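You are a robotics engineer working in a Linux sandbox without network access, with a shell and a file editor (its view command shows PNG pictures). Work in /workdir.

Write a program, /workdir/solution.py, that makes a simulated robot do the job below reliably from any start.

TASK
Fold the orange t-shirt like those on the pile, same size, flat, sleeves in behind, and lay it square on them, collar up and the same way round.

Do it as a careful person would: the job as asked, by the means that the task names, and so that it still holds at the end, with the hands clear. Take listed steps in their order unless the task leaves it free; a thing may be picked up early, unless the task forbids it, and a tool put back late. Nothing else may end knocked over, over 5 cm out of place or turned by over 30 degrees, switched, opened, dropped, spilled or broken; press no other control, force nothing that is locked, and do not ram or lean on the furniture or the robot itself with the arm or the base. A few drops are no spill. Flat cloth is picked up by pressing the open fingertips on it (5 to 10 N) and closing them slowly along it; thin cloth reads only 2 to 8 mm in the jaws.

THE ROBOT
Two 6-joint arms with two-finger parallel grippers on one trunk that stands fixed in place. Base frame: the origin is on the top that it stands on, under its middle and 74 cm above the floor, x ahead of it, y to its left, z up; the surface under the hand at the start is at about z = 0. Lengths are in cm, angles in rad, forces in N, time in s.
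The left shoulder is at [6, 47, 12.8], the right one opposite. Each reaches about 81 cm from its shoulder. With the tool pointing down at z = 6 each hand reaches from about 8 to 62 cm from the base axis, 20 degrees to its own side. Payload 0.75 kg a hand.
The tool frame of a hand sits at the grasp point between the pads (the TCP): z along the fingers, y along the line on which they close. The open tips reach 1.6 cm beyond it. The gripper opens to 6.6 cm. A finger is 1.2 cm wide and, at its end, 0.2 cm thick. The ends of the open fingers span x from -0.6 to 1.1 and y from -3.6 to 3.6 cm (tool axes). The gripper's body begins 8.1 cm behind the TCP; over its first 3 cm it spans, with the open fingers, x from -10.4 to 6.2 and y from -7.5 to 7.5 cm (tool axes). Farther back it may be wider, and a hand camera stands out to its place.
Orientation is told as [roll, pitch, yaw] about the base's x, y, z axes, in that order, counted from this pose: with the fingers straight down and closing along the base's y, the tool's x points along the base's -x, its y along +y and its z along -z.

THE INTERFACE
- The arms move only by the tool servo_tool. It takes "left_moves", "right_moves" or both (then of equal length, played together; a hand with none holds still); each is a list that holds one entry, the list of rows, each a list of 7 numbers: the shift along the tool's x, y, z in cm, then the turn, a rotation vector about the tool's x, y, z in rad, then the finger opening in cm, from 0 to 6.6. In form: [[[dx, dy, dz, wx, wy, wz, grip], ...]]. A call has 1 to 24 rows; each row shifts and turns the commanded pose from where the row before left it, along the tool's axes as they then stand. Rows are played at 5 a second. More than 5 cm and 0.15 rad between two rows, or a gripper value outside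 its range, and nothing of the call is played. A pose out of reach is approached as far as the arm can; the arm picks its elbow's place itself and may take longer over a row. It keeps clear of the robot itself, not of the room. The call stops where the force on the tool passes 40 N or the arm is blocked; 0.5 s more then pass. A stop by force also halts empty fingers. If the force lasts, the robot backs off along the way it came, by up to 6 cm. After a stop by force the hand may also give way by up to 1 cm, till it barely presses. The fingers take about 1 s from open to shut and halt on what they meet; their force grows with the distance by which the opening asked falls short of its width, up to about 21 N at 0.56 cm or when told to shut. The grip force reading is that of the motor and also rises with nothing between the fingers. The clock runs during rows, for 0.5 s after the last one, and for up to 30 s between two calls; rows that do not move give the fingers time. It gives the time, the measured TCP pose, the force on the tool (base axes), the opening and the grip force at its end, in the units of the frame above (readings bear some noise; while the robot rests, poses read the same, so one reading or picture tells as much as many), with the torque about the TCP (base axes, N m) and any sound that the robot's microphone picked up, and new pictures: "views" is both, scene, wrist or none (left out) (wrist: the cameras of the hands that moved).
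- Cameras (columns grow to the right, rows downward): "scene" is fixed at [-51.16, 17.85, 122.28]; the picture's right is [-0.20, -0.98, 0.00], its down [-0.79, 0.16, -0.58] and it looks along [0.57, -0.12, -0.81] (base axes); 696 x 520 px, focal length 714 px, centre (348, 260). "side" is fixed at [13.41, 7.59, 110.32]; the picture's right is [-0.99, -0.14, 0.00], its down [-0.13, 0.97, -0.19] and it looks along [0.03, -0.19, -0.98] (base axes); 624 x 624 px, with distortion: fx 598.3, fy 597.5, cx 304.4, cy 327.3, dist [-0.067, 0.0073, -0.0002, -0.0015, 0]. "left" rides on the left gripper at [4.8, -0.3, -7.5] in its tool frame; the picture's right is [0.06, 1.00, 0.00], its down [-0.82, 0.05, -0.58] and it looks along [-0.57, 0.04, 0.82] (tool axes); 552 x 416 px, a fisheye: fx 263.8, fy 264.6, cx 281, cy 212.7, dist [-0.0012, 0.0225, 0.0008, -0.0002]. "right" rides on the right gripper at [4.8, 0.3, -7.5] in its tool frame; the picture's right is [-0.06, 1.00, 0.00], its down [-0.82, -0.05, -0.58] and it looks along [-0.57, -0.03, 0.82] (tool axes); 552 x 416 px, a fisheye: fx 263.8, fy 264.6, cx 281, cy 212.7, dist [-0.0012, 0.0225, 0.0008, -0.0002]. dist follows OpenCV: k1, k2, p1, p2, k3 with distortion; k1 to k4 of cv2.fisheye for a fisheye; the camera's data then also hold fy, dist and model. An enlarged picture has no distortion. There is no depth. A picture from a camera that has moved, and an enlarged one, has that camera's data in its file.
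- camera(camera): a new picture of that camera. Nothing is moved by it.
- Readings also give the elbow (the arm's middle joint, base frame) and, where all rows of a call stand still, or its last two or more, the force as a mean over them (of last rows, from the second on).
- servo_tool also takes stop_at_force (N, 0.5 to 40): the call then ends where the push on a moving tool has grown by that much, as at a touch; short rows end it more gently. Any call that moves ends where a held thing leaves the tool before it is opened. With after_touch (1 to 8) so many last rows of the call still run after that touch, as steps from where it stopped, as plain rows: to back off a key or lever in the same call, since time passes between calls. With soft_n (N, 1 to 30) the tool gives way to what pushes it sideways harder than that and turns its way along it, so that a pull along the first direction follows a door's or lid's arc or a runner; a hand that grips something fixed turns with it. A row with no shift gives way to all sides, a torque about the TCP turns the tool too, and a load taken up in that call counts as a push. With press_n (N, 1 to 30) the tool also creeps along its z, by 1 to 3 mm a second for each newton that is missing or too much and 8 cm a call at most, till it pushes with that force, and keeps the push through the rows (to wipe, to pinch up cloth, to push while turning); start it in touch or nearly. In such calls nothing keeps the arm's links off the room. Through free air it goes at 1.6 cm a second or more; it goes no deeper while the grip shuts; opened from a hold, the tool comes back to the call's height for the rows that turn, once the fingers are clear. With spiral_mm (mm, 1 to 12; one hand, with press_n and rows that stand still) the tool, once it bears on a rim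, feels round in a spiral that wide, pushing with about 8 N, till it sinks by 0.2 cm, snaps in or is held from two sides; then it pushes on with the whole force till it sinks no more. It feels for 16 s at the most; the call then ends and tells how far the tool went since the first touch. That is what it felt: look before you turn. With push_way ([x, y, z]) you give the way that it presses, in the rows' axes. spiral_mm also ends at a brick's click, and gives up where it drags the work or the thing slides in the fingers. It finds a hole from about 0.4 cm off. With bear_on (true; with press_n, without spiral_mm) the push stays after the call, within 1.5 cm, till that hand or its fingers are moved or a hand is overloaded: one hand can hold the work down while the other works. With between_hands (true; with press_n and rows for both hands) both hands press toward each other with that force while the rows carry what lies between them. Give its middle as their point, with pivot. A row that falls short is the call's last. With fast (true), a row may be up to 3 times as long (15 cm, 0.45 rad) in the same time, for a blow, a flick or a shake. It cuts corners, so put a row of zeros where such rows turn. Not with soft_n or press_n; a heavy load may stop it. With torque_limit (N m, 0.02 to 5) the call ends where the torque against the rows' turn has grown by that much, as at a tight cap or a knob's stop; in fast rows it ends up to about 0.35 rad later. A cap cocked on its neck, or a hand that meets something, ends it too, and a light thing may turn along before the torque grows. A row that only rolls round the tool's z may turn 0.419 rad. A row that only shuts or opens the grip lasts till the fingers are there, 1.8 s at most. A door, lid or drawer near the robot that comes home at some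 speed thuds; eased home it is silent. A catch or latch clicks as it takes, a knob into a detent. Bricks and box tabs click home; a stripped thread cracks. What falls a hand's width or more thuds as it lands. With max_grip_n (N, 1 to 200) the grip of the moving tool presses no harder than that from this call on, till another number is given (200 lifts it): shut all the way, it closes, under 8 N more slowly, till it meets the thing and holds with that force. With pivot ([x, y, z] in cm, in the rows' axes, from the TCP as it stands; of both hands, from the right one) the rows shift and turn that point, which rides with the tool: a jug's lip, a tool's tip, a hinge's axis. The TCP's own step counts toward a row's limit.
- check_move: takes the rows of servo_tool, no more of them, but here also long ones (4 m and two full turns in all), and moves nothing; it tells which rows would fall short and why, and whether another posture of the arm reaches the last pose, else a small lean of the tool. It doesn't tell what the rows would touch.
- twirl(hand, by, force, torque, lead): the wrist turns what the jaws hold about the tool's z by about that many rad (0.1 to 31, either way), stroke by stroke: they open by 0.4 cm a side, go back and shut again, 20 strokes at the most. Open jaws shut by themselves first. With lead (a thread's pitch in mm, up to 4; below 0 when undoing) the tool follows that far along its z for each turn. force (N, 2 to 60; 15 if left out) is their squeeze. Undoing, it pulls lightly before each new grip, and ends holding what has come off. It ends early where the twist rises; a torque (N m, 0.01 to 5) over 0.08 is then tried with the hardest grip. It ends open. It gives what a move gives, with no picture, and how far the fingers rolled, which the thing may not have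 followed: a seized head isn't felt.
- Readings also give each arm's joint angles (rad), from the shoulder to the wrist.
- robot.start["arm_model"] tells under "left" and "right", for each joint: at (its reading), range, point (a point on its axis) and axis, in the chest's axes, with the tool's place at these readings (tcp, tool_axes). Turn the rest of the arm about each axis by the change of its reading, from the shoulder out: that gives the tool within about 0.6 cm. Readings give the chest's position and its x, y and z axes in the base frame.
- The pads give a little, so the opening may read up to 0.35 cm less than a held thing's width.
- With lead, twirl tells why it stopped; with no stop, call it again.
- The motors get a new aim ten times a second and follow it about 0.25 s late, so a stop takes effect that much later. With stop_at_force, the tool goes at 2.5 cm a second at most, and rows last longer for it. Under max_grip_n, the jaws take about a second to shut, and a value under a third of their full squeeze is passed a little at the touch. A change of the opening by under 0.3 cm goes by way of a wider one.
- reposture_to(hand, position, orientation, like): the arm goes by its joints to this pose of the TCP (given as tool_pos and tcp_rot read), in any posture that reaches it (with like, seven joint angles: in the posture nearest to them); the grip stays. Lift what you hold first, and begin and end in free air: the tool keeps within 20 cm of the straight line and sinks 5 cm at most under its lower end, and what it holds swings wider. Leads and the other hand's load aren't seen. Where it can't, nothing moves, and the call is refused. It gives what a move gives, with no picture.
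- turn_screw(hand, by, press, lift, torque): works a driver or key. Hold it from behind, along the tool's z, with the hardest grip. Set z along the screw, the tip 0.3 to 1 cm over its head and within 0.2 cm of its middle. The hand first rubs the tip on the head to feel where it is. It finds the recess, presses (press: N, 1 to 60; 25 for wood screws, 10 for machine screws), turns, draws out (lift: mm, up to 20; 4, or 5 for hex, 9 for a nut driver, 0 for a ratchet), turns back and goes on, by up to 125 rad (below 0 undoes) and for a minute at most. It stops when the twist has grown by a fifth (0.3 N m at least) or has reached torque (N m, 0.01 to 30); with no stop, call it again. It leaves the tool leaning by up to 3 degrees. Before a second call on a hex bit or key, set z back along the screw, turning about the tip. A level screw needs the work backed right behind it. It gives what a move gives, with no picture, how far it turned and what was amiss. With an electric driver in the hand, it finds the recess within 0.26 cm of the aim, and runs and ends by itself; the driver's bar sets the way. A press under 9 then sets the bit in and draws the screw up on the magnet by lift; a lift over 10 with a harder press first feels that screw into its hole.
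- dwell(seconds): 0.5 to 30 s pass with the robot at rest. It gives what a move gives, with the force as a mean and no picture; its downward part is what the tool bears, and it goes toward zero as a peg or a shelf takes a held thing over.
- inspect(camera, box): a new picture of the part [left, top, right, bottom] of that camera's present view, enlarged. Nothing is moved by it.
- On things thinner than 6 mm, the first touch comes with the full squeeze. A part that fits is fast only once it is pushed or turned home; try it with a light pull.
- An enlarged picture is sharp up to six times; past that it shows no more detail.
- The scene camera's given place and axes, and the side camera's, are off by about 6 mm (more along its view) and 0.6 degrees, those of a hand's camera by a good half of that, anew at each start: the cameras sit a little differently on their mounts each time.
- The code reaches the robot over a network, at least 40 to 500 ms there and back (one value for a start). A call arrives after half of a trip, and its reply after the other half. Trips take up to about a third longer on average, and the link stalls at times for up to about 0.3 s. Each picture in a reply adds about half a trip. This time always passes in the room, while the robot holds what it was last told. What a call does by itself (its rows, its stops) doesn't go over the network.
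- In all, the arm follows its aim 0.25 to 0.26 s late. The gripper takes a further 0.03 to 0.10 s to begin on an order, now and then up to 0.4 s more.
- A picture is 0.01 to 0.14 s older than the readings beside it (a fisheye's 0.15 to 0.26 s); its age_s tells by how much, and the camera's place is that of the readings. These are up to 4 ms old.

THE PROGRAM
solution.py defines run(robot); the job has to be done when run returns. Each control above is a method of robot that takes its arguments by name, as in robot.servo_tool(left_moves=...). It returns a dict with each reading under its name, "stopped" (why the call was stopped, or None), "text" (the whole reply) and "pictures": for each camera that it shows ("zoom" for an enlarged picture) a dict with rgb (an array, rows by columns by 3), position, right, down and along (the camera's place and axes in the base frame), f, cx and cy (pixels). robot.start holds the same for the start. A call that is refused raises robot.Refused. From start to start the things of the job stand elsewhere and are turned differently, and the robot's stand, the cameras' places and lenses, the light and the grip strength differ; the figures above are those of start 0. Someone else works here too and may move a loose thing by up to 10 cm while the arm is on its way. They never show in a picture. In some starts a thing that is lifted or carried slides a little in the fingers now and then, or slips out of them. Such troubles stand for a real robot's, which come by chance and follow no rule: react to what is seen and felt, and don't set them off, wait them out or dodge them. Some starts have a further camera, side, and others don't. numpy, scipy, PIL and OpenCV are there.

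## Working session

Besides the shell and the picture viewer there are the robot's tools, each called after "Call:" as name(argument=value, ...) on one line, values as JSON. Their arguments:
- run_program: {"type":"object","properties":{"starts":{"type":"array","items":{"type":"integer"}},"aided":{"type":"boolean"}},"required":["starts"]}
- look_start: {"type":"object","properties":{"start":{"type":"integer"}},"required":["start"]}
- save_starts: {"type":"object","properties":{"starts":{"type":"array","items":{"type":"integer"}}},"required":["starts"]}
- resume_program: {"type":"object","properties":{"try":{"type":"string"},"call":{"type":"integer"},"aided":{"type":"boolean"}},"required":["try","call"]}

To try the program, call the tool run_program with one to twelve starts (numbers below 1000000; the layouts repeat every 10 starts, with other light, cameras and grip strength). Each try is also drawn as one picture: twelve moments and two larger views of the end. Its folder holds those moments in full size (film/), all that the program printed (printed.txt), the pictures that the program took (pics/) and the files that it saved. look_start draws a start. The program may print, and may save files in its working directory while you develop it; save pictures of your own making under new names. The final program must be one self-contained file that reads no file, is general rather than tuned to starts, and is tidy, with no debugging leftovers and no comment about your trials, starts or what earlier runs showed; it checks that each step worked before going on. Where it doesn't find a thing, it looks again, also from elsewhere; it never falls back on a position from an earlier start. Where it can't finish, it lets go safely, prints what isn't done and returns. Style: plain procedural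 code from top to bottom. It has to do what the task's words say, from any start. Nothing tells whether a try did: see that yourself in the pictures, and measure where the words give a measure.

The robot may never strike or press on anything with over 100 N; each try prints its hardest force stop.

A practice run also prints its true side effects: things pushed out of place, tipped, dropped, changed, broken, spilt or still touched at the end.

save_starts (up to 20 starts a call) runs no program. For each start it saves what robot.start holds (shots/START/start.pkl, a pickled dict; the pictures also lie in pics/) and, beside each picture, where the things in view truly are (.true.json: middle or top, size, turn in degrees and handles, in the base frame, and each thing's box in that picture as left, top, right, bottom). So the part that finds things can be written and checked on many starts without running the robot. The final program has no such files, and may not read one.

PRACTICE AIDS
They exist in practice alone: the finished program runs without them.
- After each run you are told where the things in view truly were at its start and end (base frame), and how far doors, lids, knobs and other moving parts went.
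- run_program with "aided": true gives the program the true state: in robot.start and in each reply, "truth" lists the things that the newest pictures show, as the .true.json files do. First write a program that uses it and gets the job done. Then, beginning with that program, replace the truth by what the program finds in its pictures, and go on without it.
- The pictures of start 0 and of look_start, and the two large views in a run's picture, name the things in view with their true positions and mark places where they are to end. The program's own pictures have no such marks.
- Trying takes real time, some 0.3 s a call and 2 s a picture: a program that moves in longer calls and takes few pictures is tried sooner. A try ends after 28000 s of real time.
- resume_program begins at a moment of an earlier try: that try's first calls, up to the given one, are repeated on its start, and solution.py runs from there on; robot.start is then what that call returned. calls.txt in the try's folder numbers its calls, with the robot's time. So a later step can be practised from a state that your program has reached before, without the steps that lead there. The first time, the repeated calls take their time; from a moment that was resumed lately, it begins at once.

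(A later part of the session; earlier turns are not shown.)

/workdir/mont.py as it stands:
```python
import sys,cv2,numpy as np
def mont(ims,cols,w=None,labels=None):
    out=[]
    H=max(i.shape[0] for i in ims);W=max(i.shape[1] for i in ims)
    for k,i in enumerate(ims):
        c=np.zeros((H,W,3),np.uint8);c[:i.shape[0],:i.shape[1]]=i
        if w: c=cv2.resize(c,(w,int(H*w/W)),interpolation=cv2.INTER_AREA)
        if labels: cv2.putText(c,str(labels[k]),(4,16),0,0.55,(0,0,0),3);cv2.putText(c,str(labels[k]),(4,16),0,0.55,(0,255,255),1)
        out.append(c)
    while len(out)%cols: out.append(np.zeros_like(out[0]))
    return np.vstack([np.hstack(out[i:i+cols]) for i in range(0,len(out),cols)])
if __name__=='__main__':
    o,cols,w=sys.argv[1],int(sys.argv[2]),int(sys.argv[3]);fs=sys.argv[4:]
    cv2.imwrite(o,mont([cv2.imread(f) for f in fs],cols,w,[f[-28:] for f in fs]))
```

Call:
run_program(starts=[0,1,2,3,4,5,6,7,8,9,22,23], aided=true)

```text
start 0: the program ran to its end; ended at 69 s after 29 calls; force stops 0; side effects: kid tee is still touched; picture: runs/010_start0/film.png
truly, at the start (base frame, cm): orange t-shirt middle [11.1, 21.4, 2.6], its own corners (two of the hem, then the upper outer ends) [[12.9, 20.7, 0.1], [9.5, 26.5, 0.1], [7.3, 30.1, 0.5], [17.8, 14.1, 0.1]], the middle of its top edge [11.1, 32.9, 0.1], 24% lying open; wool dryer ball middle [51.4, -43.0, 3.3], turned -94.0 degrees
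truly, at the end (base frame, cm): orange t-shirt middle [44.6, 35.6, 15.6], its own corners (two of the hem, then the upper outer ends) [[37.6, 36.4, 9.7], [41.2, 30.7, 0.2], [52.2, 25.8, 0.1], [47.0, 37.4, 37.5]], the middle of its top edge [44.6, 42.5, 16.3], 16% lying open; wool dryer ball middle [51.4, -43.0, 3.3], turned -94.0 degrees

start 1: the program ran to its end; ended at 109 s after 39 calls; force stops 0; side effects: kid tee is still touched; picture: runs/010_start1/film.png
truly, at the start (base frame, cm): orange t-shirt middle [11.1, 21.4, 2.6], its own corners (two of the hem, then the upper outer ends) [[12.9, 20.7, 0.1], [9.5, 26.5, 0.1], [7.3, 30.1, 0.5], [17.8, 14.1, 0.1]], the middle of its top edge [11.1, 32.9, 0.1], 24% lying open; wool dryer ball middle [51.4, -43.0, 3.3], turned -94.0 degrees; folded blue t-shirt middle [22.7, -12.1, 3.1], turned -59.0 degrees; folded teal t-shirt middle [23.3, -11.6, 1.0], turned -62.0 degrees
truly, at the end (base frame, cm): orange t-shirt middle [35.6, 20.9, 0.7], its own corners (two of the hem, then the upper outer ends) [[58.1, 20.4, 0.5], [40.8, -3.4, 1.4], [15.0, 10.4, 0.1], [38.7, 37.9, 0.1]], the middle of its top edge [22.1, 34.4, 0.7], 83% lying open; folded teal t-shirt middle [23.3, -11.6, 1.0], turned -62.0 degrees; folded blue t-shirt middle [22.7, -12.1, 3.1], turned -59.0 degrees; shirt basket middle [25.4, 72.0, 3.8], turned 0.0 degrees; wool dryer ball middle [50.4, 73.0, 3.3], turned -93.0 degrees; wool dryer ball middle [51.4, -43.0, 3.3], turned -94.0 degrees

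start 2: the program ran to its end; ended at 175 s after 69 calls; force stops 1, the hardest at 40 N; side effects: kid tee is still touched; picture: runs/010_start2/film.png
truly, at the start (base frame, cm): orange t-shirt middle [11.1, 21.4, 2.6], its own corners (two of the hem, then the upper outer ends) [[12.9, 20.7, 0.1], [9.5, 26.5, 0.1], [7.3, 30.1, 0.5], [17.8, 14.1, 0.1]], the middle of its top edge [11.1, 32.9, 0.1], 24% lying open; wool dryer ball middle [51.4, -43.0, 3.3], turned -94.0 degrees; shirt basket middle [25.4, 72.0, 3.8], turned 0.0 degrees; folded blue t-shirt middle [18.6, -14.0, 3.1], turned -95.0 degrees; folded teal t-shirt middle [19.6, -14.2, 1.0], turned -98.0 degrees; wool dryer ball middle [50.4, 73.0, 3.3], turned -93.0 degrees
truly, at the end (base frame, cm): orange t-shirt middle [32.2, 15.1, 0.8], its own corners (two of the hem, then the upper outer ends) [[53.4, 7.2, 2.0], [47.0, 0.9, 3.1], [21.7, 17.1, 2.4], [28.2, 22.8, 2.0]], the middle of its top edge [16.2, 26.5, 0.2], 53% lying open; folded teal t-shirt middle [19.6, -14.2, 1.0], turned -98.0 degrees; folded blue t-shirt middle [18.6, -14.0, 3.1], turned -95.0 degrees; shirt basket middle [25.4, 72.0, 3.8], turned 0.0 degrees

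start 3: the program ran to its end; ended at 91 s after 37 calls; force stops 0; side effects: kid tee is still touched; picture: runs/010_start3/film.png
truly, at the start (base frame, cm): orange t-shirt middle [11.1, 21.4, 2.6], its own corners (two of the hem, then the upper outer ends) [[12.9, 20.7, 0.1], [9.5, 26.5, 0.1], [7.3, 30.1, 0.5], [17.8, 14.1, 0.1]], the middle of its top edge [11.1, 32.9, 0.1], 24% lying open; wool dryer ball middle [51.4, -43.0, 3.3], turned -94.0 degrees; folded blue t-shirt middle [20.0, -15.9, 3.1], turned -109.0 degrees; folded teal t-shirt middle [20.9, -15.7, 1.0], turned -111.0 degrees; shirt basket middle [25.4, 72.0, 3.8], turned 0.0 degrees
truly, at the end (base frame, cm): orange t-shirt middle [32.9, 17.7, 0.7], its own corners (two of the hem, then the upper outer ends) [[54.5, 18.6, 0.2], [40.1, -6.8, 2.2], [10.3, 7.7, 0.6], [37.9, 30.1, 0.1]], the middle of its top edge [19.1, 31.8, 0.2], 80% lying open; folded teal t-shirt middle [20.9, -15.7, 1.0], turned -111.0 degrees; folded blue t-shirt middle [20.0, -15.9, 3.1], turned -109.0 degrees; shirt basket middle [25.4, 72.0, 3.8], turned 0.0 degrees; wool dryer ball middle [50.4, 73.0, 3.3], turned -93.0 degrees; wool dryer ball middle [51.4, -43.0, 3.3], turned -94.0 degrees

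start 4: the program ran to its end; ended at 239 s after 100 calls; force stops 0; side effects: none; picture: runs/010_start4/film.png
truly, at the start (base frame, cm): orange t-shirt middle [11.1, 21.4, 2.6], its own corners (two of the hem, then the upper outer ends) [[12.9, 20.7, 0.1], [9.5, 26.5, 0.1], [7.3, 30.1, 0.5], [17.8, 14.1, 0.1]], the middle of its top edge [11.1, 32.9, 0.1], 24% lying open; wool dryer ball middle [51.4, -43.0, 3.3], turned -94.0 degrees; shirt basket middle [25.4, 72.0, 3.8], turned 0.0 degrees; wool dryer ball middle [50.4, 73.0, 3.3], turned -93.0 degrees; folded blue t-shirt middle [16.3, -16.0, 3.1], turned -95.0 degrees; folded teal t-shirt middle [17.3, -16.2, 1.0], turned -98.0 degrees
truly, at the end (base frame, cm): orange t-shirt middle [13.1, -16.5, 5.7], its own corners (two of the hem, then the upper outer ends) [[23.0, -20.8, 4.5], [19.5, -24.0, 5.2], [12.5, -18.5, 6.4], [9.2, -1.7, 0.1]], the middle of its top edge [20.9, -14.2, 4.4], 27% lying open; shirt basket middle [25.4, 72.0, 3.8], turned 0.0 degrees; wool dryer ball middle [51.4, -43.0, 3.3], turned -94.0 degrees; folded blue t-shirt middle [16.3, -16.0, 3.1], turned -95.0 degrees; folded teal t-shirt middle [17.3, -16.2, 1.0], turned -98.0 degrees; wool dryer ball middle [50.4, 73.0, 3.3], turned -93.0 degrees

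start 5: the program ran to its end; ended at 98 s after 39 calls; force stops 0; side effects: kid tee is still touched; picture: runs/010_start5/film.png
truly, at the start (base frame, cm): orange t-shirt middle [11.1, 21.4, 2.6], its own corners (two of the hem, then the upper outer ends) [[12.9, 20.7, 0.1], [9.5, 26.5, 0.1], [7.3, 30.1, 0.5], [17.8, 14.1, 0.1]], the middle of its top edge [11.1, 32.9, 0.1], 24% lying open; wool dryer ball middle [51.4, -43.0, 3.3], turned -94.0 degrees; shirt basket middle [25.4, 72.0, 3.8], turned 0.0 degrees; wool dryer ball middle [50.4, 73.0, 3.3], turned -93.0 degrees
truly, at the end (base frame, cm): orange t-shirt middle [35.0, 24.3, 0.7], its own corners (two of the hem, then the upper outer ends) [[58.9, 21.7, 0.4], [41.6, -0.9, 1.7], [16.5, 16.6, 0.1], [35.8, 41.2, 0.1]], the middle of its top edge [22.0, 37.9, 0.5], 80% lying open; folded teal t-shirt middle [20.0, -2.8, 1.0], turned -88.0 degrees; folded blue t-shirt middle [18.8, -3.5, 3.1], turned -85.0 degrees; shirt basket middle [25.4, 72.0, 3.8], turned 0.0 degrees; wool dryer ball middle [50.4, 73.0, 3.3], turned -93.0 degrees

start 6: the program ran to its end; ended at 101 s after 34 calls; force stops 0; side effects: kid tee is still touched; picture: runs/010_start6/film.png
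truly, at the start (base frame, cm): orange t-shirt middle [11.1, 21.4, 2.6], its own corners (two of the hem, then the upper outer ends) [[12.9, 20.7, 0.1], [9.5, 26.5, 0.1], [7.3, 30.1, 0.5], [17.8, 14.1, 0.1]], the middle of its top edge [11.1, 32.9, 0.1], 24% lying open; wool dryer ball middle [51.4, -43.0, 3.3], turned -94.0 degrees; folded blue t-shirt middle [19.9, -13.7, 3.1], turned -85.0 degrees; folded teal t-shirt middle [21.2, -12.9, 1.0], turned -88.0 degrees
truly, at the end (base frame, cm): orange t-shirt middle [31.5, 11.1, 1.3], its own corners (two of the hem, then the upper outer ends) [[40.0, 23.6, 0.2], [52.2, -1.6, 0.2], [27.9, -9.7, 4.3], [26.4, 30.8, 0.1]], the middle of its top edge [34.7, 12.4, 0.6], 52% lying open; folded teal t-shirt middle [21.2, -12.9, 1.0], turned -88.0 degrees; folded blue t-shirt middle [19.9, -13.7, 3.1], turned -85.0 degrees; wool dryer ball middle [51.4, -43.0, 3.3], turned -94.0 degrees

start 7: the program ran to its end; ended at 94 s after 38 calls; force stops 0; side effects: kid tee is still touched; picture: runs/010_start7/film.png
truly, at the start (base frame, cm): orange t-shirt middle [11.1, 21.4, 2.6], its own corners (two of the hem, then the upper outer ends) [[12.9, 20.7, 0.1], [9.5, 26.5, 0.1], [7.3, 30.1, 0.5], [17.8, 14.1, 0.1]], the middle of its top edge [11.1, 32.9, 0.1], 24% lying open; wool dryer ball middle [51.4, -43.0, 3.3], turned -94.0 degrees; shirt basket middle [25.4, 72.0, 3.8], turned 0.0 degrees; wool dryer ball middle [50.4, 73.0, 3.3], turned -93.0 degrees
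truly, at the end (base frame, cm): orange t-shirt middle [34.3, 26.0, 0.6], its own corners (two of the hem, then the upper outer ends) [[59.7, 26.2, 1.1], [42.6, 1.4, 0.4], [15.6, 14.6, 0.1], [36.5, 49.1, 0.1]], the middle of its top edge [19.5, 37.7, 0.2], 87% lying open; folded teal t-shirt middle [23.2, -1.4, 1.0], turned -82.0 degrees; folded blue t-shirt middle [21.9, -2.5, 3.1], turned -80.0 degrees; shirt basket middle [25.4, 72.0, 3.8], turned 0.0 degrees; wool dryer ball middle [50.4, 73.0, 3.3], turned -93.0 degrees

start 8: the program ran to its end; ended at 202 s after 85 calls; force stops 0; side effects: none; picture: runs/010_start8/film.png
truly, at the start (base frame, cm): orange t-shirt middle [11.1, 21.4, 2.6], its own corners (two of the hem, then the upper outer ends) [[12.9, 20.7, 0.1], [9.5, 26.5, 0.1], [7.3, 30.1, 0.5], [17.8, 14.1, 0.1]], the middle of its top edge [11.1, 32.9, 0.1], 24% lying open; wool dryer ball middle [51.4, -43.0, 3.3], turned -94.0 degrees; shirt basket middle [25.4, 72.0, 3.8], turned 0.0 degrees; wool dryer ball middle [50.4, 73.0, 3.3], turned -93.0 degrees; folded blue t-shirt middle [17.0, -17.8, 3.1], turned -109.0 degrees; folded teal t-shirt middle [17.9, -17.6, 1.0], turned -111.0 degrees
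truly, at the end (base frame, cm): orange t-shirt middle [15.3, -17.1, 5.7], its own corners (two of the hem, then the upper outer ends) [[26.3, -15.1, 4.9], [21.4, -22.6, 5.6], [11.4, -21.1, 5.3], [12.7, -8.5, 5.8]], the middle of its top edge [24.9, -21.3, 4.3], 27% lying open; shirt basket middle [25.4, 72.0, 3.8], turned 0.0 degrees; wool dryer ball middle [51.4, -43.0, 3.3], turned -94.0 degrees; folded blue t-shirt middle [17.0, -17.8, 3.1], turned -109.0 degrees; folded teal t-shirt middle [18.0, -17.5, 1.0], turned -111.0 degrees; wool dryer ball middle [50.4, 73.0, 3.3], turned -93.0 degrees

start 9: the program ran to its end; ended at 246 s after 89 calls; force stops 0; side effects: none; picture: runs/010_start9/film.png
truly, at the start (base frame, cm): orange t-shirt middle [11.1, 21.4, 2.6], its own corners (two of the hem, then the upper outer ends) [[12.9, 20.7, 0.1], [9.5, 26.5, 0.1], [7.3, 30.1, 0.5], [17.8, 14.1, 0.1]], the middle of its top edge [11.1, 32.9, 0.1], 24% lying open; wool dryer ball middle [51.4, -43.0, 3.3], turned -94.0 degrees; folded blue t-shirt middle [20.3, -12.7, 3.1], turned -100.0 degrees; folded teal t-shirt middle [21.3, -12.9, 1.0], turned -103.0 degrees
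truly, at the end (base frame, cm): orange t-shirt middle [18.7, -13.1, 5.6], its own corners (two of the hem, then the upper outer ends) [[27.4, -10.6, 5.1], [28.1, -18.4, 4.9], [18.9, -17.1, 4.6], [18.2, -4.7, 5.1]], the middle of its top edge [28.4, -15.0, 4.5], 27% lying open; shirt basket middle [25.4, 72.0, 3.8], turned 0.0 degrees; wool dryer ball middle [51.4, -43.0, 3.3], turned -94.0 degrees; folded blue t-shirt middle [20.3, -12.7, 3.1], turned -100.0 degrees; folded teal t-shirt middle [21.3, -12.9, 1.0], turned -103.0 degrees; wool dryer ball middle [50.4, 73.0, 3.3], turned -93.0 degrees

start 22: the program ran to its end; ended at 204 s after 86 calls; force stops 0; side effects: none; picture: runs/010_start22/film.png
truly, at the start (base frame, cm): orange t-shirt middle [11.1, 21.4, 2.6], its own corners (two of the hem, then the upper outer ends) [[12.9, 20.7, 0.1], [9.5, 26.5, 0.1], [7.3, 30.1, 0.5], [17.8, 14.1, 0.1]], the middle of its top edge [11.1, 32.9, 0.1], 24% lying open; wool dryer ball middle [51.4, -43.0, 3.3], turned -94.0 degrees; shirt basket middle [25.4, 72.0, 3.8], turned 0.0 degrees; folded blue t-shirt middle [18.6, -14.0, 3.1], turned -95.0 degrees; wool dryer ball middle [50.4, 73.0, 3.3], turned -93.0 degrees; folded teal t-shirt middle [19.6, -14.2, 1.0], turned -98.0 degrees
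truly, at the end (base frame, cm): orange t-shirt middle [15.4, -11.5, 6.1], its own corners (two of the hem, then the upper outer ends) [[25.9, -10.4, 4.8], [24.4, -18.0, 4.3], [14.6, -9.8, 6.5], [11.8, -6.1, 5.0]], the middle of its top edge [23.3, -8.0, 7.1], 23% lying open; shirt basket middle [25.4, 72.0, 3.8], turned 0.0 degrees; wool dryer ball middle [51.4, -43.0, 3.3], turned -94.0 degrees; folded blue t-shirt middle [18.6, -14.0, 3.1], turned -95.0 degrees; folded teal t-shirt middle [19.6, -14.2, 1.0], turned -98.0 degrees; wool dryer ball middle [50.4, 73.0, 3.3], turned -93.0 degrees

start 23: the program ran to its end; ended at 283 s after 97 calls; force stops 0; side effects: none; picture: runs/010_start23/film.png
truly, at the start (base frame, cm): orange t-shirt middle [11.1, 21.4, 2.6], its own corners (two of the hem, then the upper outer ends) [[12.9, 20.7, 0.1], [9.5, 26.5, 0.1], [7.3, 30.1, 0.5], [17.8, 14.1, 0.1]], the middle of its top edge [11.1, 32.9, 0.1], 24% lying open; wool dryer ball middle [51.4, -43.0, 3.3], turned -94.0 degrees; shirt basket middle [25.4, 72.0, 3.8], turned 0.0 degrees; wool dryer ball middle [50.4, 73.0, 3.3], turned -93.0 degrees; folded blue t-shirt middle [20.0, -15.9, 3.1], turned -109.0 degrees; folded teal t-shirt middle [20.9, -15.7, 1.0], turned -111.0 degrees
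truly, at the end (base frame, cm): orange t-shirt middle [16.1, -13.8, 5.9], its own corners (two of the hem, then the upper outer ends) [[22.9, -13.4, 6.5], [27.7, -10.5, 5.2], [11.6, -21.1, 4.3], [15.5, -5.9, 9.2]], the middle of its top edge [22.3, -20.3, 4.3], 25% lying open; shirt basket middle [25.4, 72.0, 3.8], turned 0.0 degrees; folded blue t-shirt middle [20.0, -15.9, 3.1], turned -109.0 degrees; wool dryer ball middle [51.4, -43.0, 3.3], turned -94.0 degrees; folded teal t-shirt middle [20.9, -15.7, 1.0], turned -111.0 degrees; wool dryer ball middle [50.4, 73.0, 3.3], turned -93.0 degrees
```

```bash
cd /workdir; for n in 0 1 3 5 7 6 2; do echo "== $n"; grep -B6 Traceback runs/010_start$n/log.txt | cut -c1-135; tail -2 runs/010_start$n/log.txt | cut -c1-80; done; python tv.py 5 5 runs/010_start*/s*_hemlaid.pkl
```

```text
== 0
  [715s 67.0] l [46.0, 32.5, 39.0, -55.0, 0.0, 0.0, 0.0] err [-0.0, 0.0, -0.3] F [-5.5, 3.1, -8.6] gap 0.3
  [715s 67.0] r [46.0, -18.5, 39.0, 55.0, 0.0, 0.0, 0.0] err [-0.1, 0.3, -0.4] F [-5.9, -2.7, -8.3] gap 0.0
  [721s 67.8] l [46.0, 34.5, 39.0, -55.0, 0.0, 0.0, 0.0] err [0.2, -0.4, -0.4] F [8.7, -3.0, 7.1] gap 0.3
  [721s 67.8] r [46.0, -20.5, 39.0, 55.0, 0.0, 0.0, 0.0] err [0.2, 0.4, -0.9] F [-1.4, -0.8, -5.8] gap 0.0
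  [728s 68.8] l [46.0, 36.5, 39.0, -55.0, 0.0, 0.0, 0.0] err [0.1, -0.5, -0.6] F [1.6, -1.0, -0.2] gap 0.3
  [728s 68.8] r [46.0, -22.5, 39.0, 55.0, 0.0, 0.0, 0.0] err [0.1, 0.4, -0.6] F [3.0, 3.8, 2.4] gap 0.0
Traceback (most recent call last):
<run_path>.Setback: the cloth did not come taut

== 1
  [1008s 102.6] r [41.6, -2.5, 2.3, 60.0, 21.7, -12.5, 0.0] err [0.1, 0.1, -0.4] F [0.5, 0.7, 2.2] gap 0.3
  [1024s 105.1] l [55.4, 22.8, 11.3, 60.0, 21.7, -12.5, 3.0] err [-0.1, 0.3, -2.1] F [1.0, 0.4, -3.0] gap 3.1
  [1040s 108.1] l [27.0, 54.0, 26.0, 18.4, 0.0, 0.0, 3.0] err [-0.2, -0.2, -1.2] F [0.7, -0.1, -4.0] gap 3.1
#08 hemlaid [[58.1, 20.4, 0.5], [40.8, -3.4, 1.5], [15.0, 10.4, 0.1], [38.7, 37.9, 0.1]] [22.1, 34.4, 0.7] 0.8 4.1
flat [36.9, 19.9, 137.7] 280.7
#09 zflat [[58.1, 20.4, 0.5], [40.8, -3.4, 1.4], [15.0, 10.4, 0.1], [38.7, 37.9, 0.1]] [22.1, 34.4, 0.7] 0.8 4.1
Traceback (most recent call last):
<run_path>.Setback: not flat

== 3
  [849s 86.5] r [40.6, -3.6, 2.3, 60.0, 21.7, -12.5, 0.0] err [0.3, -0.2, -0.4] F [0.6, 2.2, 3.2] gap 0.2
  [860s 88.3] l [53.4, 20.0, 11.3, 60.0, 21.7, -12.5, 3.0] err [-0.1, 0.1, -2.3] F [-0.7, 0.1, -4.0] gap 3.0
  [876s 90.8] l [27.0, 54.0, 26.0, 18.4, 0.0, 0.0, 3.0] err [-0.1, -0.3, -1.1] F [0.6, -0.6, -4.5] gap 3.0
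#08 hemlaid [[54.5, 18.6, 0.2], [40.1, -6.8, 2.2], [10.3, 7.7, 0.6], [37.9, 30.1, 0.1]] [19.1, 31.8, 0.2] 0.8 3.8
flat [31.6, 18.1, 148.1] 257.0
#09 zflat [[54.5, 18.6, 0.2], [40.1, -6.8, 2.2], [10.3, 7.7, 0.6], [37.9, 30.1, 0.1]] [19.1, 31.8, 0.2] 0.8 3.8
Traceback (most recent call last):
<run_path>.Setback: not flat

== 5
  [913s 91.8] r [41.7, 1.3, 2.3, 58.0, 21.2, -13.2, 0.0] err [0.1, -0.2, -0.5] F [-0.7, -0.7, 2.3] gap 0.2
  [929s 94.5] l [55.6, 24.9, 11.3, 58.0, 21.2, -13.2, 3.0] err [-0.4, 0.5, -2.1] F [0.7, 1.2, -4.2] gap 3.0
  [944s 97.0] l [27.0, 54.0, 26.0, 18.4, 0.0, 0.0, 3.0] err [-0.2, -0.4, -0.8] F [0.8, -1.0, -3.6] gap 3.0
#08 hemlaid [[58.9, 21.7, 0.4], [41.6, -0.9, 1.7], [16.5, 16.6, 0.1], [35.8, 41.2, 0.1]] [22.0, 37.9, 0.5] 0.8 3.5
flat [35.0, 23.5, 142.3] 276.1
#09 zflat [[58.9, 21.7, 0.4], [41.6, -0.9, 1.7], [16.5, 16.6, 0.1], [35.8, 41.2, 0.1]] [22.0, 37.9, 0.5] 0.8 3.5
Traceback (most recent call last):
<run_path>.Setback: not flat

== 7
  [978s 89.2] r [43.3, 4.2, 2.3, 60.0, 21.7, -12.5, 0.0] err [-0.3, -0.6, -1.7] F [-4.9, -9.0, 0.6] gap 0.3
  [988s 91.0] l [55.7, 27.2, 11.3, 60.0, 21.7, -12.5, 3.0] err [-0.7, -0.6, -2.0] F [-0.9, 1.1, -3.7] gap 3.0
  [1000s 93.4] l [27.0, 54.0, 26.0, 18.4, 0.0, 0.0, 3.0] err [0.1, -0.3, -1.1] F [-0.2, -0.8, -4.0] gap 3.0
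#08 hemlaid [[59.7, 26.2, 1.1], [42.6, 1.4, 0.4], [15.6, 14.6, 0.1], [36.5, 49.1, 0.1]] [19.5, 37.7, 0.2] 0.9 2.9
flat [33.9, 25.9, 146.2] 237.5
#09 zflat [[59.7, 26.2, 1.1], [42.6, 1.4, 0.4], [15.6, 14.6, 0.1], [36.5, 49.1, 0.1]] [19.5, 37.7, 0.2] 0.9 2.9
Traceback (most recent call last):
<run_path>.Setback: not flat

== 6
  [932s 88.5] l [38.0, 24.5, -0.2, 106.0, 0.0, 0.0, 4.0] err [0.1, -0.6, 0.5] F [-3.8, 0.7, 19.2] gap 4.1
  [932s 88.5] r [47.7, -1.9, -0.2, 106.0, 9.8, 10.7, 4.0] err [0.3, 0.4, 0.8] F [2.0, 3.4, 10.6] gap 4.0
  [997s 96.4] l [38.0, 24.5, -0.4, 106.0, 0.0, 0.0, 0.0] err [0.3, -1.1, 0.7] F [-2.4, -1.3, 22.4] gap 0.9
  [997s 96.4] r [47.7, -1.9, -0.3, 106.0, 9.8, 10.7, 0.0] err [0.2, 0.4, 0.4] F [0.5, 3.2, 8.8] gap 0.0
  [1011s 97.9] r [47.7, -1.9, -0.2, 106.0, 9.8, 10.7, 4.8] err [0.8, -0.0, 0.9] F [6.1, 5.6, 10.8] gap 4.7
  [1031s 100.5] r [47.7, -1.9, -0.6, 106.0, 9.8, 10.7, 0.0] err [0.5, 0.2, 0.7] F [-1.4, -1.9, 9.0] gap 0.0
Traceback (most recent call last):
<run_path>.Setback: the fingers caught no cloth

== 2
shift right [-0.2, 0.4] mismatch 1.2 of 126.4
  [1299s 174.8] l [20.2, 32.2, -0.2, 95.2, 0.0, 0.0, 4.0] err [0.8, -0.8, 0.5] F [-7.2, 5.7, 37.4] gap 4.0
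  [1299s 174.8] r [11.9, 20.5, -0.2, 56.4, 21.1, 31.6, 4.0] err [0.9, -0.0, 0.6] F [0.6, -3.6, 11.9] gap 4.1
  TEXT ['stops so far: 1, the hardest at 40 N', 'stopped in row 1 (left hand): the force on the tool passed its limit at 40 N (the read
  [1304s 175.4] l [20.2, 32.2, -0.2, 95.2, 0.0, 0.0, 4.0] err [0.7, -0.8, 0.5] F [-2.1, 1.7, 5.0] gap 4.0
  [1304s 175.4] r [11.9, 20.5, -0.6, 56.4, 21.1, 31.6, 4.0] err [0.9, 0.0, 1.1] F [-0.2, 3.0, 2.3] gap 4.0
Traceback (most recent call last):
<run_path>.Setback: stopped in row 1 (left hand): the force on the tool passed i
```

View /workdir/v/a.png

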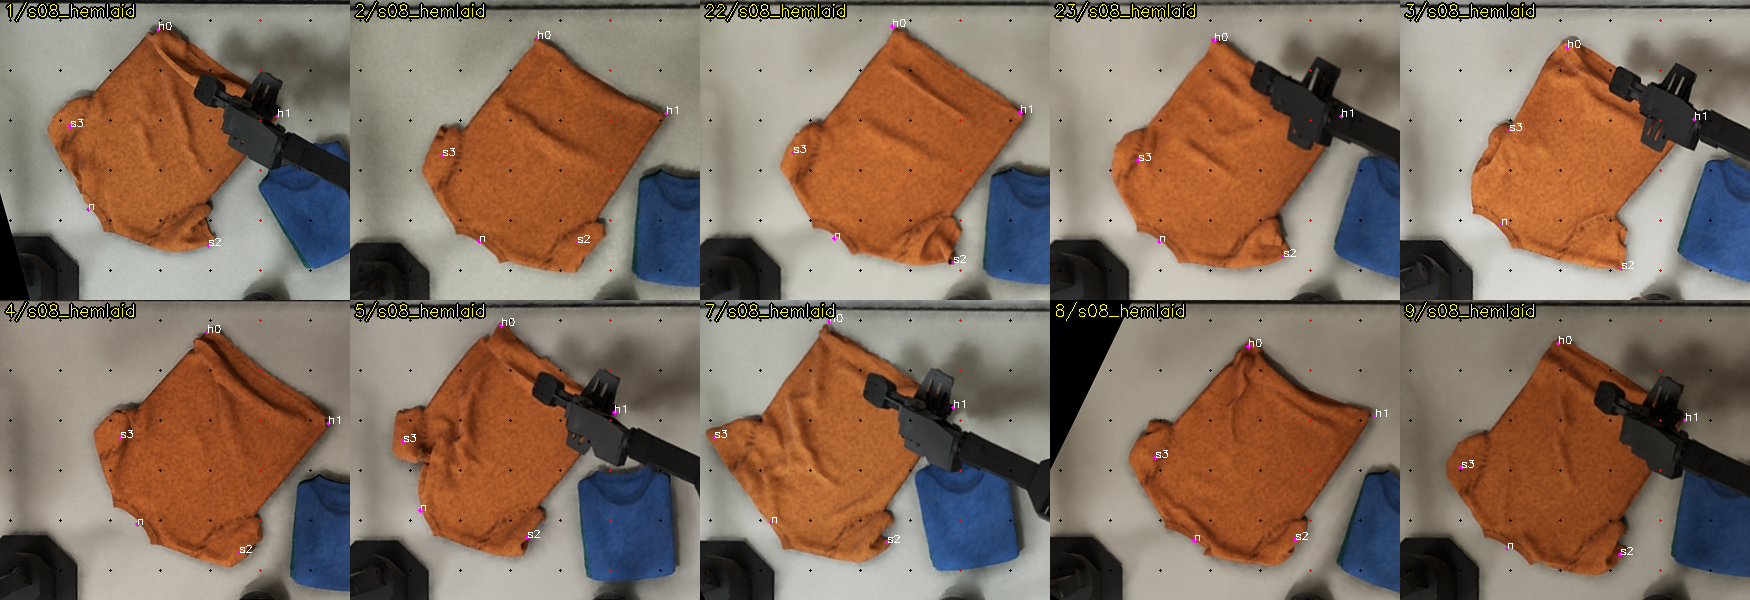

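```bash
cd /workdir && ls && ls runs | tail -15 && wc -l src/*.py dev/*.py && cat mk.sh && cat src/a_head.py src/b_motion.py
```

```text
dev
fake.py
hv.py
last.sh
mk.sh
mont.py
pics
raw.py
runs
shots
solution.py
src
start0
t.py
tv.py
v
008_start8
008_start9
009_start7
010_start0
010_start1
010_start2
010_start22
010_start23
010_start3
010_start4
010_start5
010_start6
010_start7
010_start8
010_start9
   77 src/a_head.py
  113 src/b_motion.py
   65 src/c_vision.py
   55 src/d_model.py
   28 src/e_pile.py
  132 src/f_hands.py
  191 dev/base.py
   21 dev/dbg.py
   21 dev/e1.py
   11 dev/e2.py
   21 dev/e3.py
   51 dev/e4.py
  181 dev/e5.py
  167 dev/e6.py
   86 dev/old_model.py
   13 dev/p1.py
 1233 total
#!/bin/bash
cat src/a_head.py dev/dbg.py src/b_motion.py src/c_vision.py src/d_model.py src/e_pile.py src/f_hands.py $1 > solution.py
"""Spread the orange t-shirt, fold it like those on the pile and lay it on them.

Lengths are in cm and angles in degrees. A hand's aim is the vector
[fingertip x, y, z, yaw, tilt of the fingers toward x, toward y, finger opening].
"""
import re

import cv2
import numpy as np
from scipy import ndimage, optimize
from scipy.spatial.transform import Rotation

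HANDS = ("left", "right")
SHOULDER = {"left": np.array([6.0, 47.0, 12.8]), "right": np.array([6.0, -47.0, 12.8])}
FINGERS_DOWN = np.diag([-1.0, 1.0, -1.0])
TIP, OPEN = 1.6, 6.6
HAND_LENGTH, FOREARM, UPPER_ARM = 21.6, 30.0, 30.6
HAND_HULL = np.array([[x, side * y, -9.7] for x, y in ((-12, 3), (-3, 7.5), (3, 7.5), (6.2, 1)) for side in (1, -1)])
MAX_SPAN, MAX_WRIST_BEND, MAX_TURN = 58.0, 2.1, 0.145
WALL_X = 61.5
PILE_TOP = 4.2

# The table is mapped from above: rows run toward -x, columns toward -y.
MAP_X, MAP_Y, MAP_SHAPE, PX = 62.0, 62.0, (350, 520), 5

state = {}


class Setback(Exception):
    """A step did not work; the shirt has to be looked at again."""


# ---------------------------------------------------------------- geometry

def unit(v):
    return np.asarray(v, float) / (np.linalg.norm(v) + 1e-9)


def way(angle):
    return np.array([np.cos(np.radians(angle)), np.sin(np.radians(angle))])


def angle_of(v):
    return float(np.degrees(np.arctan2(v[1], v[0])))


def wrap(angle, period=360):
    return (angle + period / 2) % period - period / 2


def placed(points, frame):
    """Points of a frame (x, y, angle), in table coordinates."""
    return np.asarray(points, float) @ np.array([way(frame[2]), way(frame[2] + 90)]) + frame[:2]


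def within(points, frame):
    """Table points in the coordinates of a frame (x, y, angle)."""
    return (np.asarray(points, float) - frame[:2]) @ np.array([way(frame[2]), way(frame[2] + 90)]).T


def distance(a, b):
    return np.linalg.norm(np.asarray(a, float)[..., :2] - np.asarray(b, float)[..., :2], axis=-1)


def to_map(points):
    points = np.asarray(points, float)
    return np.stack([MAP_Y - points[..., 1], MAP_X - points[..., 0]], -1) * PX - 0.5


def from_map(pixels):
    pixels = (np.asarray(pixels, float) + 0.5) / PX
    return np.stack([MAP_X - pixels[..., 1], MAP_Y - pixels[..., 0]], -1)


GRID = from_map(np.stack(np.meshgrid(np.arange(MAP_SHAPE[1]), np.arange(MAP_SHAPE[0])), -1))


# ---------------------------------------------------------------- arms

def bearing(hand, point):
    return angle_of(np.asarray(point[:2]) - SHOULDER[hand][:2])


def tool_axes(yaw, tilts):
    tilts = np.radians(np.atleast_2d(tilts))
    tilted = Rotation.from_rotvec(np.c_[tilts[:, 1], -tilts[:, 0], np.zeros(len(tilts))])
    return tilted.as_matrix() @ (Rotation.from_euler("z", yaw, degrees=True).as_matrix() @ FINGERS_DOWN)


def workable_tilt(hand, aim, direction):
    """An aim's tilt, increased in a direction until the arm reaches it and the hand clears the wall."""
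    tilts = aim[4:6] + np.arange(0, 110, 0.5)[:, None] * direction
    axes = tool_axes(aim[3], tilts)
    wrist = aim[:3] - HAND_LENGTH * axes[:, :, 2] - SHOULDER[hand]
    span, out = np.linalg.norm(wrist, axis=1), np.linalg.norm(wrist[:, :2], axis=1)
    slope = np.arctan2(out, wrist[:, 2]) + np.arccos(
        np.clip((span ** 2 + FOREARM ** 2 - UPPER_ARM ** 2) / (2 * FOREARM * span), -1, 1))
    forearm = np.c_[wrist[:, :2] * (np.sin(slope) / out)[:, None], np.cos(slope)]
    bend = np.arccos(np.clip((forearm * axes[:, :, 2]).sum(1), -1, 1))
    excess = np.max([span - MAX_SPAN, 10 * (bend - MAX_WRIST_BEND),
                     aim[0] + (axes[:, 0] @ HAND_HULL.T).max(1) - WALL_X], axis=0)
    return tilts[np.argmin(np.maximum(excess, 0))]


def pose(hand, aim):
    axes = tool_axes(aim[3], workable_tilt(hand, aim, way(bearing(hand, aim))))[0]
    return aim[:3] - TIP * axes[:, 2], axes


def measured_pose(hand):
    reply = state["reply"]
    return np.array(reply[hand + "_tool_pos"]), Rotation.from_euler("xyz", reply[hand + "_tcp_rot"]).as_matrix() @ FINGERS_DOWN


def fingertip(hand):
    position, axes = measured_pose(hand)
    return position + TIP * axes[:, 2]


def take_over(robot):
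    state.update(robot=robot, reply=robot.start, commanded={})
    for hand in HANDS:
        position, axes = measured_pose(hand)
        state["commanded"][hand] = position + [0, 0, 0.5], axes
        tilt = unit(axes[:2, 2]) * np.degrees(np.arccos(np.clip(-axes[2, 2], -1, 1)))
        turned = FINGERS_DOWN @ tool_axes(0, tilt)[0].T @ axes
        yaw = bearing(hand, position) + wrap(angle_of(turned[:2, 1]) - 90 - bearing(hand, position))
        state[hand] = np.array([*fingertip(hand), yaw, *tilt, min(robot.start[hand + "_finger_gap"], OPEN)])


def at(point=(None, None), z=None, yaw=None, tilt=(None, None), grip=None):
    """An aim; what is left out stays as it is."""
    return np.array([*point[:2], z, yaw, *tilt, grip], float)


def rows_between(poses, aims):
    return np.array([[*(a.T @ (q - p)), *Rotation.from_matrix(a.T @ b).as_rotvec(), np.clip(aim[6], 0, OPEN)]
                     for (p, a), (q, b), aim in zip(poses, poses[1:], aims)])


def plan(stations, step):
    """Rows that lead the hands through the stations: for each row its station, and each hand's aim, pose and row."""
    here = {hand: (state[hand], state["commanded"][hand]) for hand in stations[0]}
    planned = []
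    for station in stations:
        goals = [station]
        while goals:
            ahead = {hand: (aim, pose(hand, aim)) for hand, aim in goals.pop().items()}
            rows = {hand: rows_between([here[hand][1], ahead[hand][1]], [ahead[hand][0]])[0] for hand in here}
            parts = max(max(np.linalg.norm(row[:3]) / step, np.linalg.norm(row[3:6]) / MAX_TURN) for row in rows.values())
            parts = int(np.ceil(parts))
            if parts > 1 and max(np.abs(ahead[hand][0] - here[hand][0]).max() for hand in here) > 0.8:
                goals += [{hand: here[hand][0] + (ahead[hand][0] - here[hand][0]) * k / parts for hand in here}
                          for k in range(parts, 0, -1)]
                continue
            parts = max(parts, 1)
            planned += [(station, ahead, {hand: [*(row[:6] / parts), row[6]] for hand, row in rows.items()})] * parts
            here = ahead
    return planned


def move(paths, step=4.8, views=None):
    """Lead each hand of paths through its list of aims, both in step."""
    stations, aims = [], {hand: state[hand] for hand in paths}
    for i in range(max(len(path) for path in paths.values())):
        asked = {hand: path[min(i, len(path) - 1)] for hand, path in paths.items()}
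        aims = {hand: np.where(np.isnan(asked[hand]), aims[hand], asked[hand]) for hand in paths}
        stations.append(aims)
    planned, stops = plan(stations, step), 0
    while planned:
        call = {hand + "_moves": [[[float(v) for v in rows[hand]] for _, _, rows in planned[:24]]] for hand in paths}
        if views and len(planned) <= 24:
            call["views"] = views
        reply = state["reply"] = state["robot"].servo_tool(**call)
        stopped_in = re.search(r"row (\d+)", reply["stopped"] or "")
        done = int(np.clip(int(stopped_in.group(1)) if stopped_in else 24, 1, len(planned)))
        station, reached, _ = planned[done - 1]
        planned = planned[done:]
        for hand in paths:
            state[hand], state["commanded"][hand] = reached[hand][0].copy(), reached[hand][1]
        log(reply, paths)  #dbg
        if reply["stopped"]:
            stops += 1
            for hand in paths:
                state[hand][:3], state["commanded"][hand] = fingertip(hand), measured_pose(hand)
            if stops > 2 or "left the tool" not in reply["stopped"]:
                raise Setback(reply["stopped"])
            planned = plan(stations[[s is station for s in stations].index(True):], step)
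```

```bash
cd /workdir && cat src/c_vision.py src/d_model.py src/e_pile.py
```

```text
# ---------------------------------------------------------------- pictures

def project(camera, points):
    """Pixels at which a camera shows points of the base frame."""
    rays = np.asarray(points, float) - np.asarray(camera["position"])
    x, y, z = (rays @ np.asarray(camera[axis]) for axis in ("right", "down", "along"))
    k = camera.get("dist")
    if camera.get("model") == "fisheye":
        r = np.hypot(x, y) + 1e-9
        t = np.arctan2(r, z)
        scale = t * np.polyval([k[3], k[2], k[1], k[0], 1], t * t) / r
        u, v = x * scale, y * scale
    else:
        u, v = x / np.maximum(z, 1e-3), y / np.maximum(z, 1e-3)
        if k is not None:
            r2 = np.minimum(u * u + v * v, 2)
            scale = np.polyval([k[4], k[1], k[0], 1], r2)
            u, v = (u * scale + 2 * k[2] * u * v + k[3] * (r2 + 2 * u * u),
                    v * scale + 2 * k[3] * u * v + k[2] * (r2 + 2 * v * v))
    return np.stack([camera["cx"] + camera["f"] * u, camera["cy"] + camera.get("fy", camera["f"]) * v], -1)


def top_view(camera, height=0.7):
    """A picture redrawn on the table map, true for things at the given height."""
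    pixels = project(camera, np.dstack([GRID, np.broadcast_to(height, MAP_SHAPE)])).astype(np.float32)
    return cv2.remap(np.ascontiguousarray(camera["rgb"]), pixels[..., 0], pixels[..., 1], cv2.INTER_LINEAR)


def channels(view):
    return cv2.GaussianBlur(view, (3, 3), 0).astype(np.float32).transpose(2, 0, 1)


def orange(view):
    r, g, b = channels(view)
    return (r > 1.38 * g + 4) & (r > 1.8 * b + 4)


def disc(radius):
    size = 2 * int(round(radius * PX)) + 1
    return cv2.getStructuringElement(cv2.MORPH_ELLIPSE, (size, size))


def largest_blob(mask):
    mask = cv2.morphologyEx(mask.astype(np.uint8), cv2.MORPH_CLOSE, disc(0.4))
    contours = cv2.findContours(mask, cv2.RETR_EXTERNAL, cv2.CHAIN_APPROX_NONE)[0]
    blob = np.zeros(mask.shape, np.uint8)
    if contours:
        cv2.drawContours(blob, [max(contours, key=cv2.contourArea)], 0, 1, -1)
    return blob > 0


def outline(mask):
    contours = cv2.findContours(mask.astype(np.uint8), cv2.RETR_EXTERNAL, cv2.CHAIN_APPROX_NONE)[0]
    return from_map(max(contours, key=cv2.contourArea)[:, 0])


def area(mask):
    return mask.sum() / PX ** 2


def inward(mask, point, radius=4.0):
    """The direction from a point on the outline into the cloth."""
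    return unit(GRID[mask & (distance(GRID, point) < radius)].mean(0) - point)


# ---------------------------------------------------------------- the shirt's shape

# The flat shirt in its own frame: x toward the collar; the other side is the mirror image.
NECK, SEAM, CUFF, UNDER_CUFF, ARMPIT, HEM = np.array(
    [[21.5, 5.4], [15.7, 15.6], [10.5, 24.7], [3.5, 19.6], [3.8, 15.6], [-21.3, 15.6]])
MIRROR = np.array([1.0, -1.0])
BODY = np.array([NECK, SEAM, HEM, HEM * MIRROR, SEAM * MIRROR, NECK * MIRROR])
SLEEVE = np.array([SEAM, CUFF, UNDER_CUFF, ARMPIT])


def fit_flat(mask, angle):
    """The frame in which the flat shirt best explains a mask, and the area left unexplained."""
    seen = cv2.resize(mask.astype(np.float32), None, fx=0.5, fy=0.5, interpolation=cv2.INTER_AREA)

    def misfit(frame):
        expected = np.zeros_like(seen)
        for part, sureness in ((SLEEVE, 0.2), (SLEEVE * MIRROR, 0.2), (BODY, 1.0)):
            cv2.fillConvexPoly(expected, np.round((to_map(placed(part, frame)) - 0.5) * 8).astype(np.int32), sureness, shift=4)
        return float((expected * (1 - seen) + seen * (expected == 0)).sum()) * 4 / PX ** 2

    guess = np.array([*GRID[mask].mean(0), angle])
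    best = optimize.minimize(misfit, guess, method="Nelder-Mead", options={
        "initial_simplex": np.vstack([guess, guess + np.diag([2, 2, 6])]), "maxfev": 120, "xatol": 0.05, "fatol": 0.1})
    return best.x, best.fun


def fit_hem(mask):
    """The frame (x outward) of the edge that looks most like the hem, and the area left unexplained."""
    points = GRID[::2, ::2][mask[::2, ::2]]
    fits = []
    for angle in range(-50, 51, 2):
        x, y = within(points, (0, 0, angle)).T
        edge = np.quantile(x, 0.99) + 0.2
        band = y[x > edge - 12]
        misfit = 24 * HEM[1] + (len(band) - 2 * (np.abs(band - band.mean()) < HEM[1]).sum()) * 4 / PX ** 2
        fits.append((np.array([*placed([edge, band.mean()], np.array([0, 0, angle])), angle]), misfit))
    return min(fits, key=lambda fit: fit[1])


def farthest(mask, frame, direction, among=None):
    """The point of the outline that lies farthest in a direction; all in the coordinates of a frame."""
    points = within(outline(mask), frame)
    if among is not None and among(*points.T).any():
        points = points[among(*points.T)]
    return points[np.argmax(points @ direction)]


def side_edge(mask, frame, along, side):
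    return farthest(mask, frame, (0, side), lambda x, y: np.abs(x - along) < 0.7)[1]


def top_edge(mask, frame, across):
    return farthest(mask, frame, (1, 0), lambda x, y: np.abs(y - across) < 0.4)[0]


# ---------------------------------------------------------------- the pile

def pile_in(view):
    """The top shirt of the pile in a view of its height: its frame (x toward the collar), length and width."""
    colours = channels(view).transpose(1, 2, 0) + 4
    tint = np.log(colours) - np.log(colours).mean(-1, keepdims=True)
    tint -= np.median(tint[colours.min(-1) > 90], axis=0)
    strength = np.linalg.norm(tint, axis=-1)
    dyed = (strength > 0.3) & (tint[..., 0] < 0.1) & (colours.max(-1) > 40)
    blob = largest_blob(cv2.morphologyEx(dyed.astype(np.uint8), cv2.MORPH_OPEN, disc(0.6)))
    if area(blob) < 150:
        return None
    own = np.median(tint[blob], axis=0)
    alike = (tint @ unit(own) > 0.93 * strength) & (strength > 0.55 * np.linalg.norm(own))
    top = largest_blob(cv2.morphologyEx((alike & blob).astype(np.uint8), cv2.MORPH_OPEN, disc(0.6)))
    frame, length, width = box_around(top)
    along = within(GRID[top], frame)[:, 0]
    if (along > length / 2 - 2).sum() > (along < 2 - length / 2).sum():
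        frame[2] = wrap(frame[2] + 180)
    return {"frame": frame, "length": length, "width": width, "mask": top}


def box_around(mask):
    """The frame (x along the longer side), length and width of the smallest rectangle around a mask."""
    middle, (a, b), angle = cv2.minAreaRect(outline(mask).astype(np.float32))
    return np.array([*middle, wrap(angle if a > b else angle + 90, 180)]), max(a, b), min(a, b)
```

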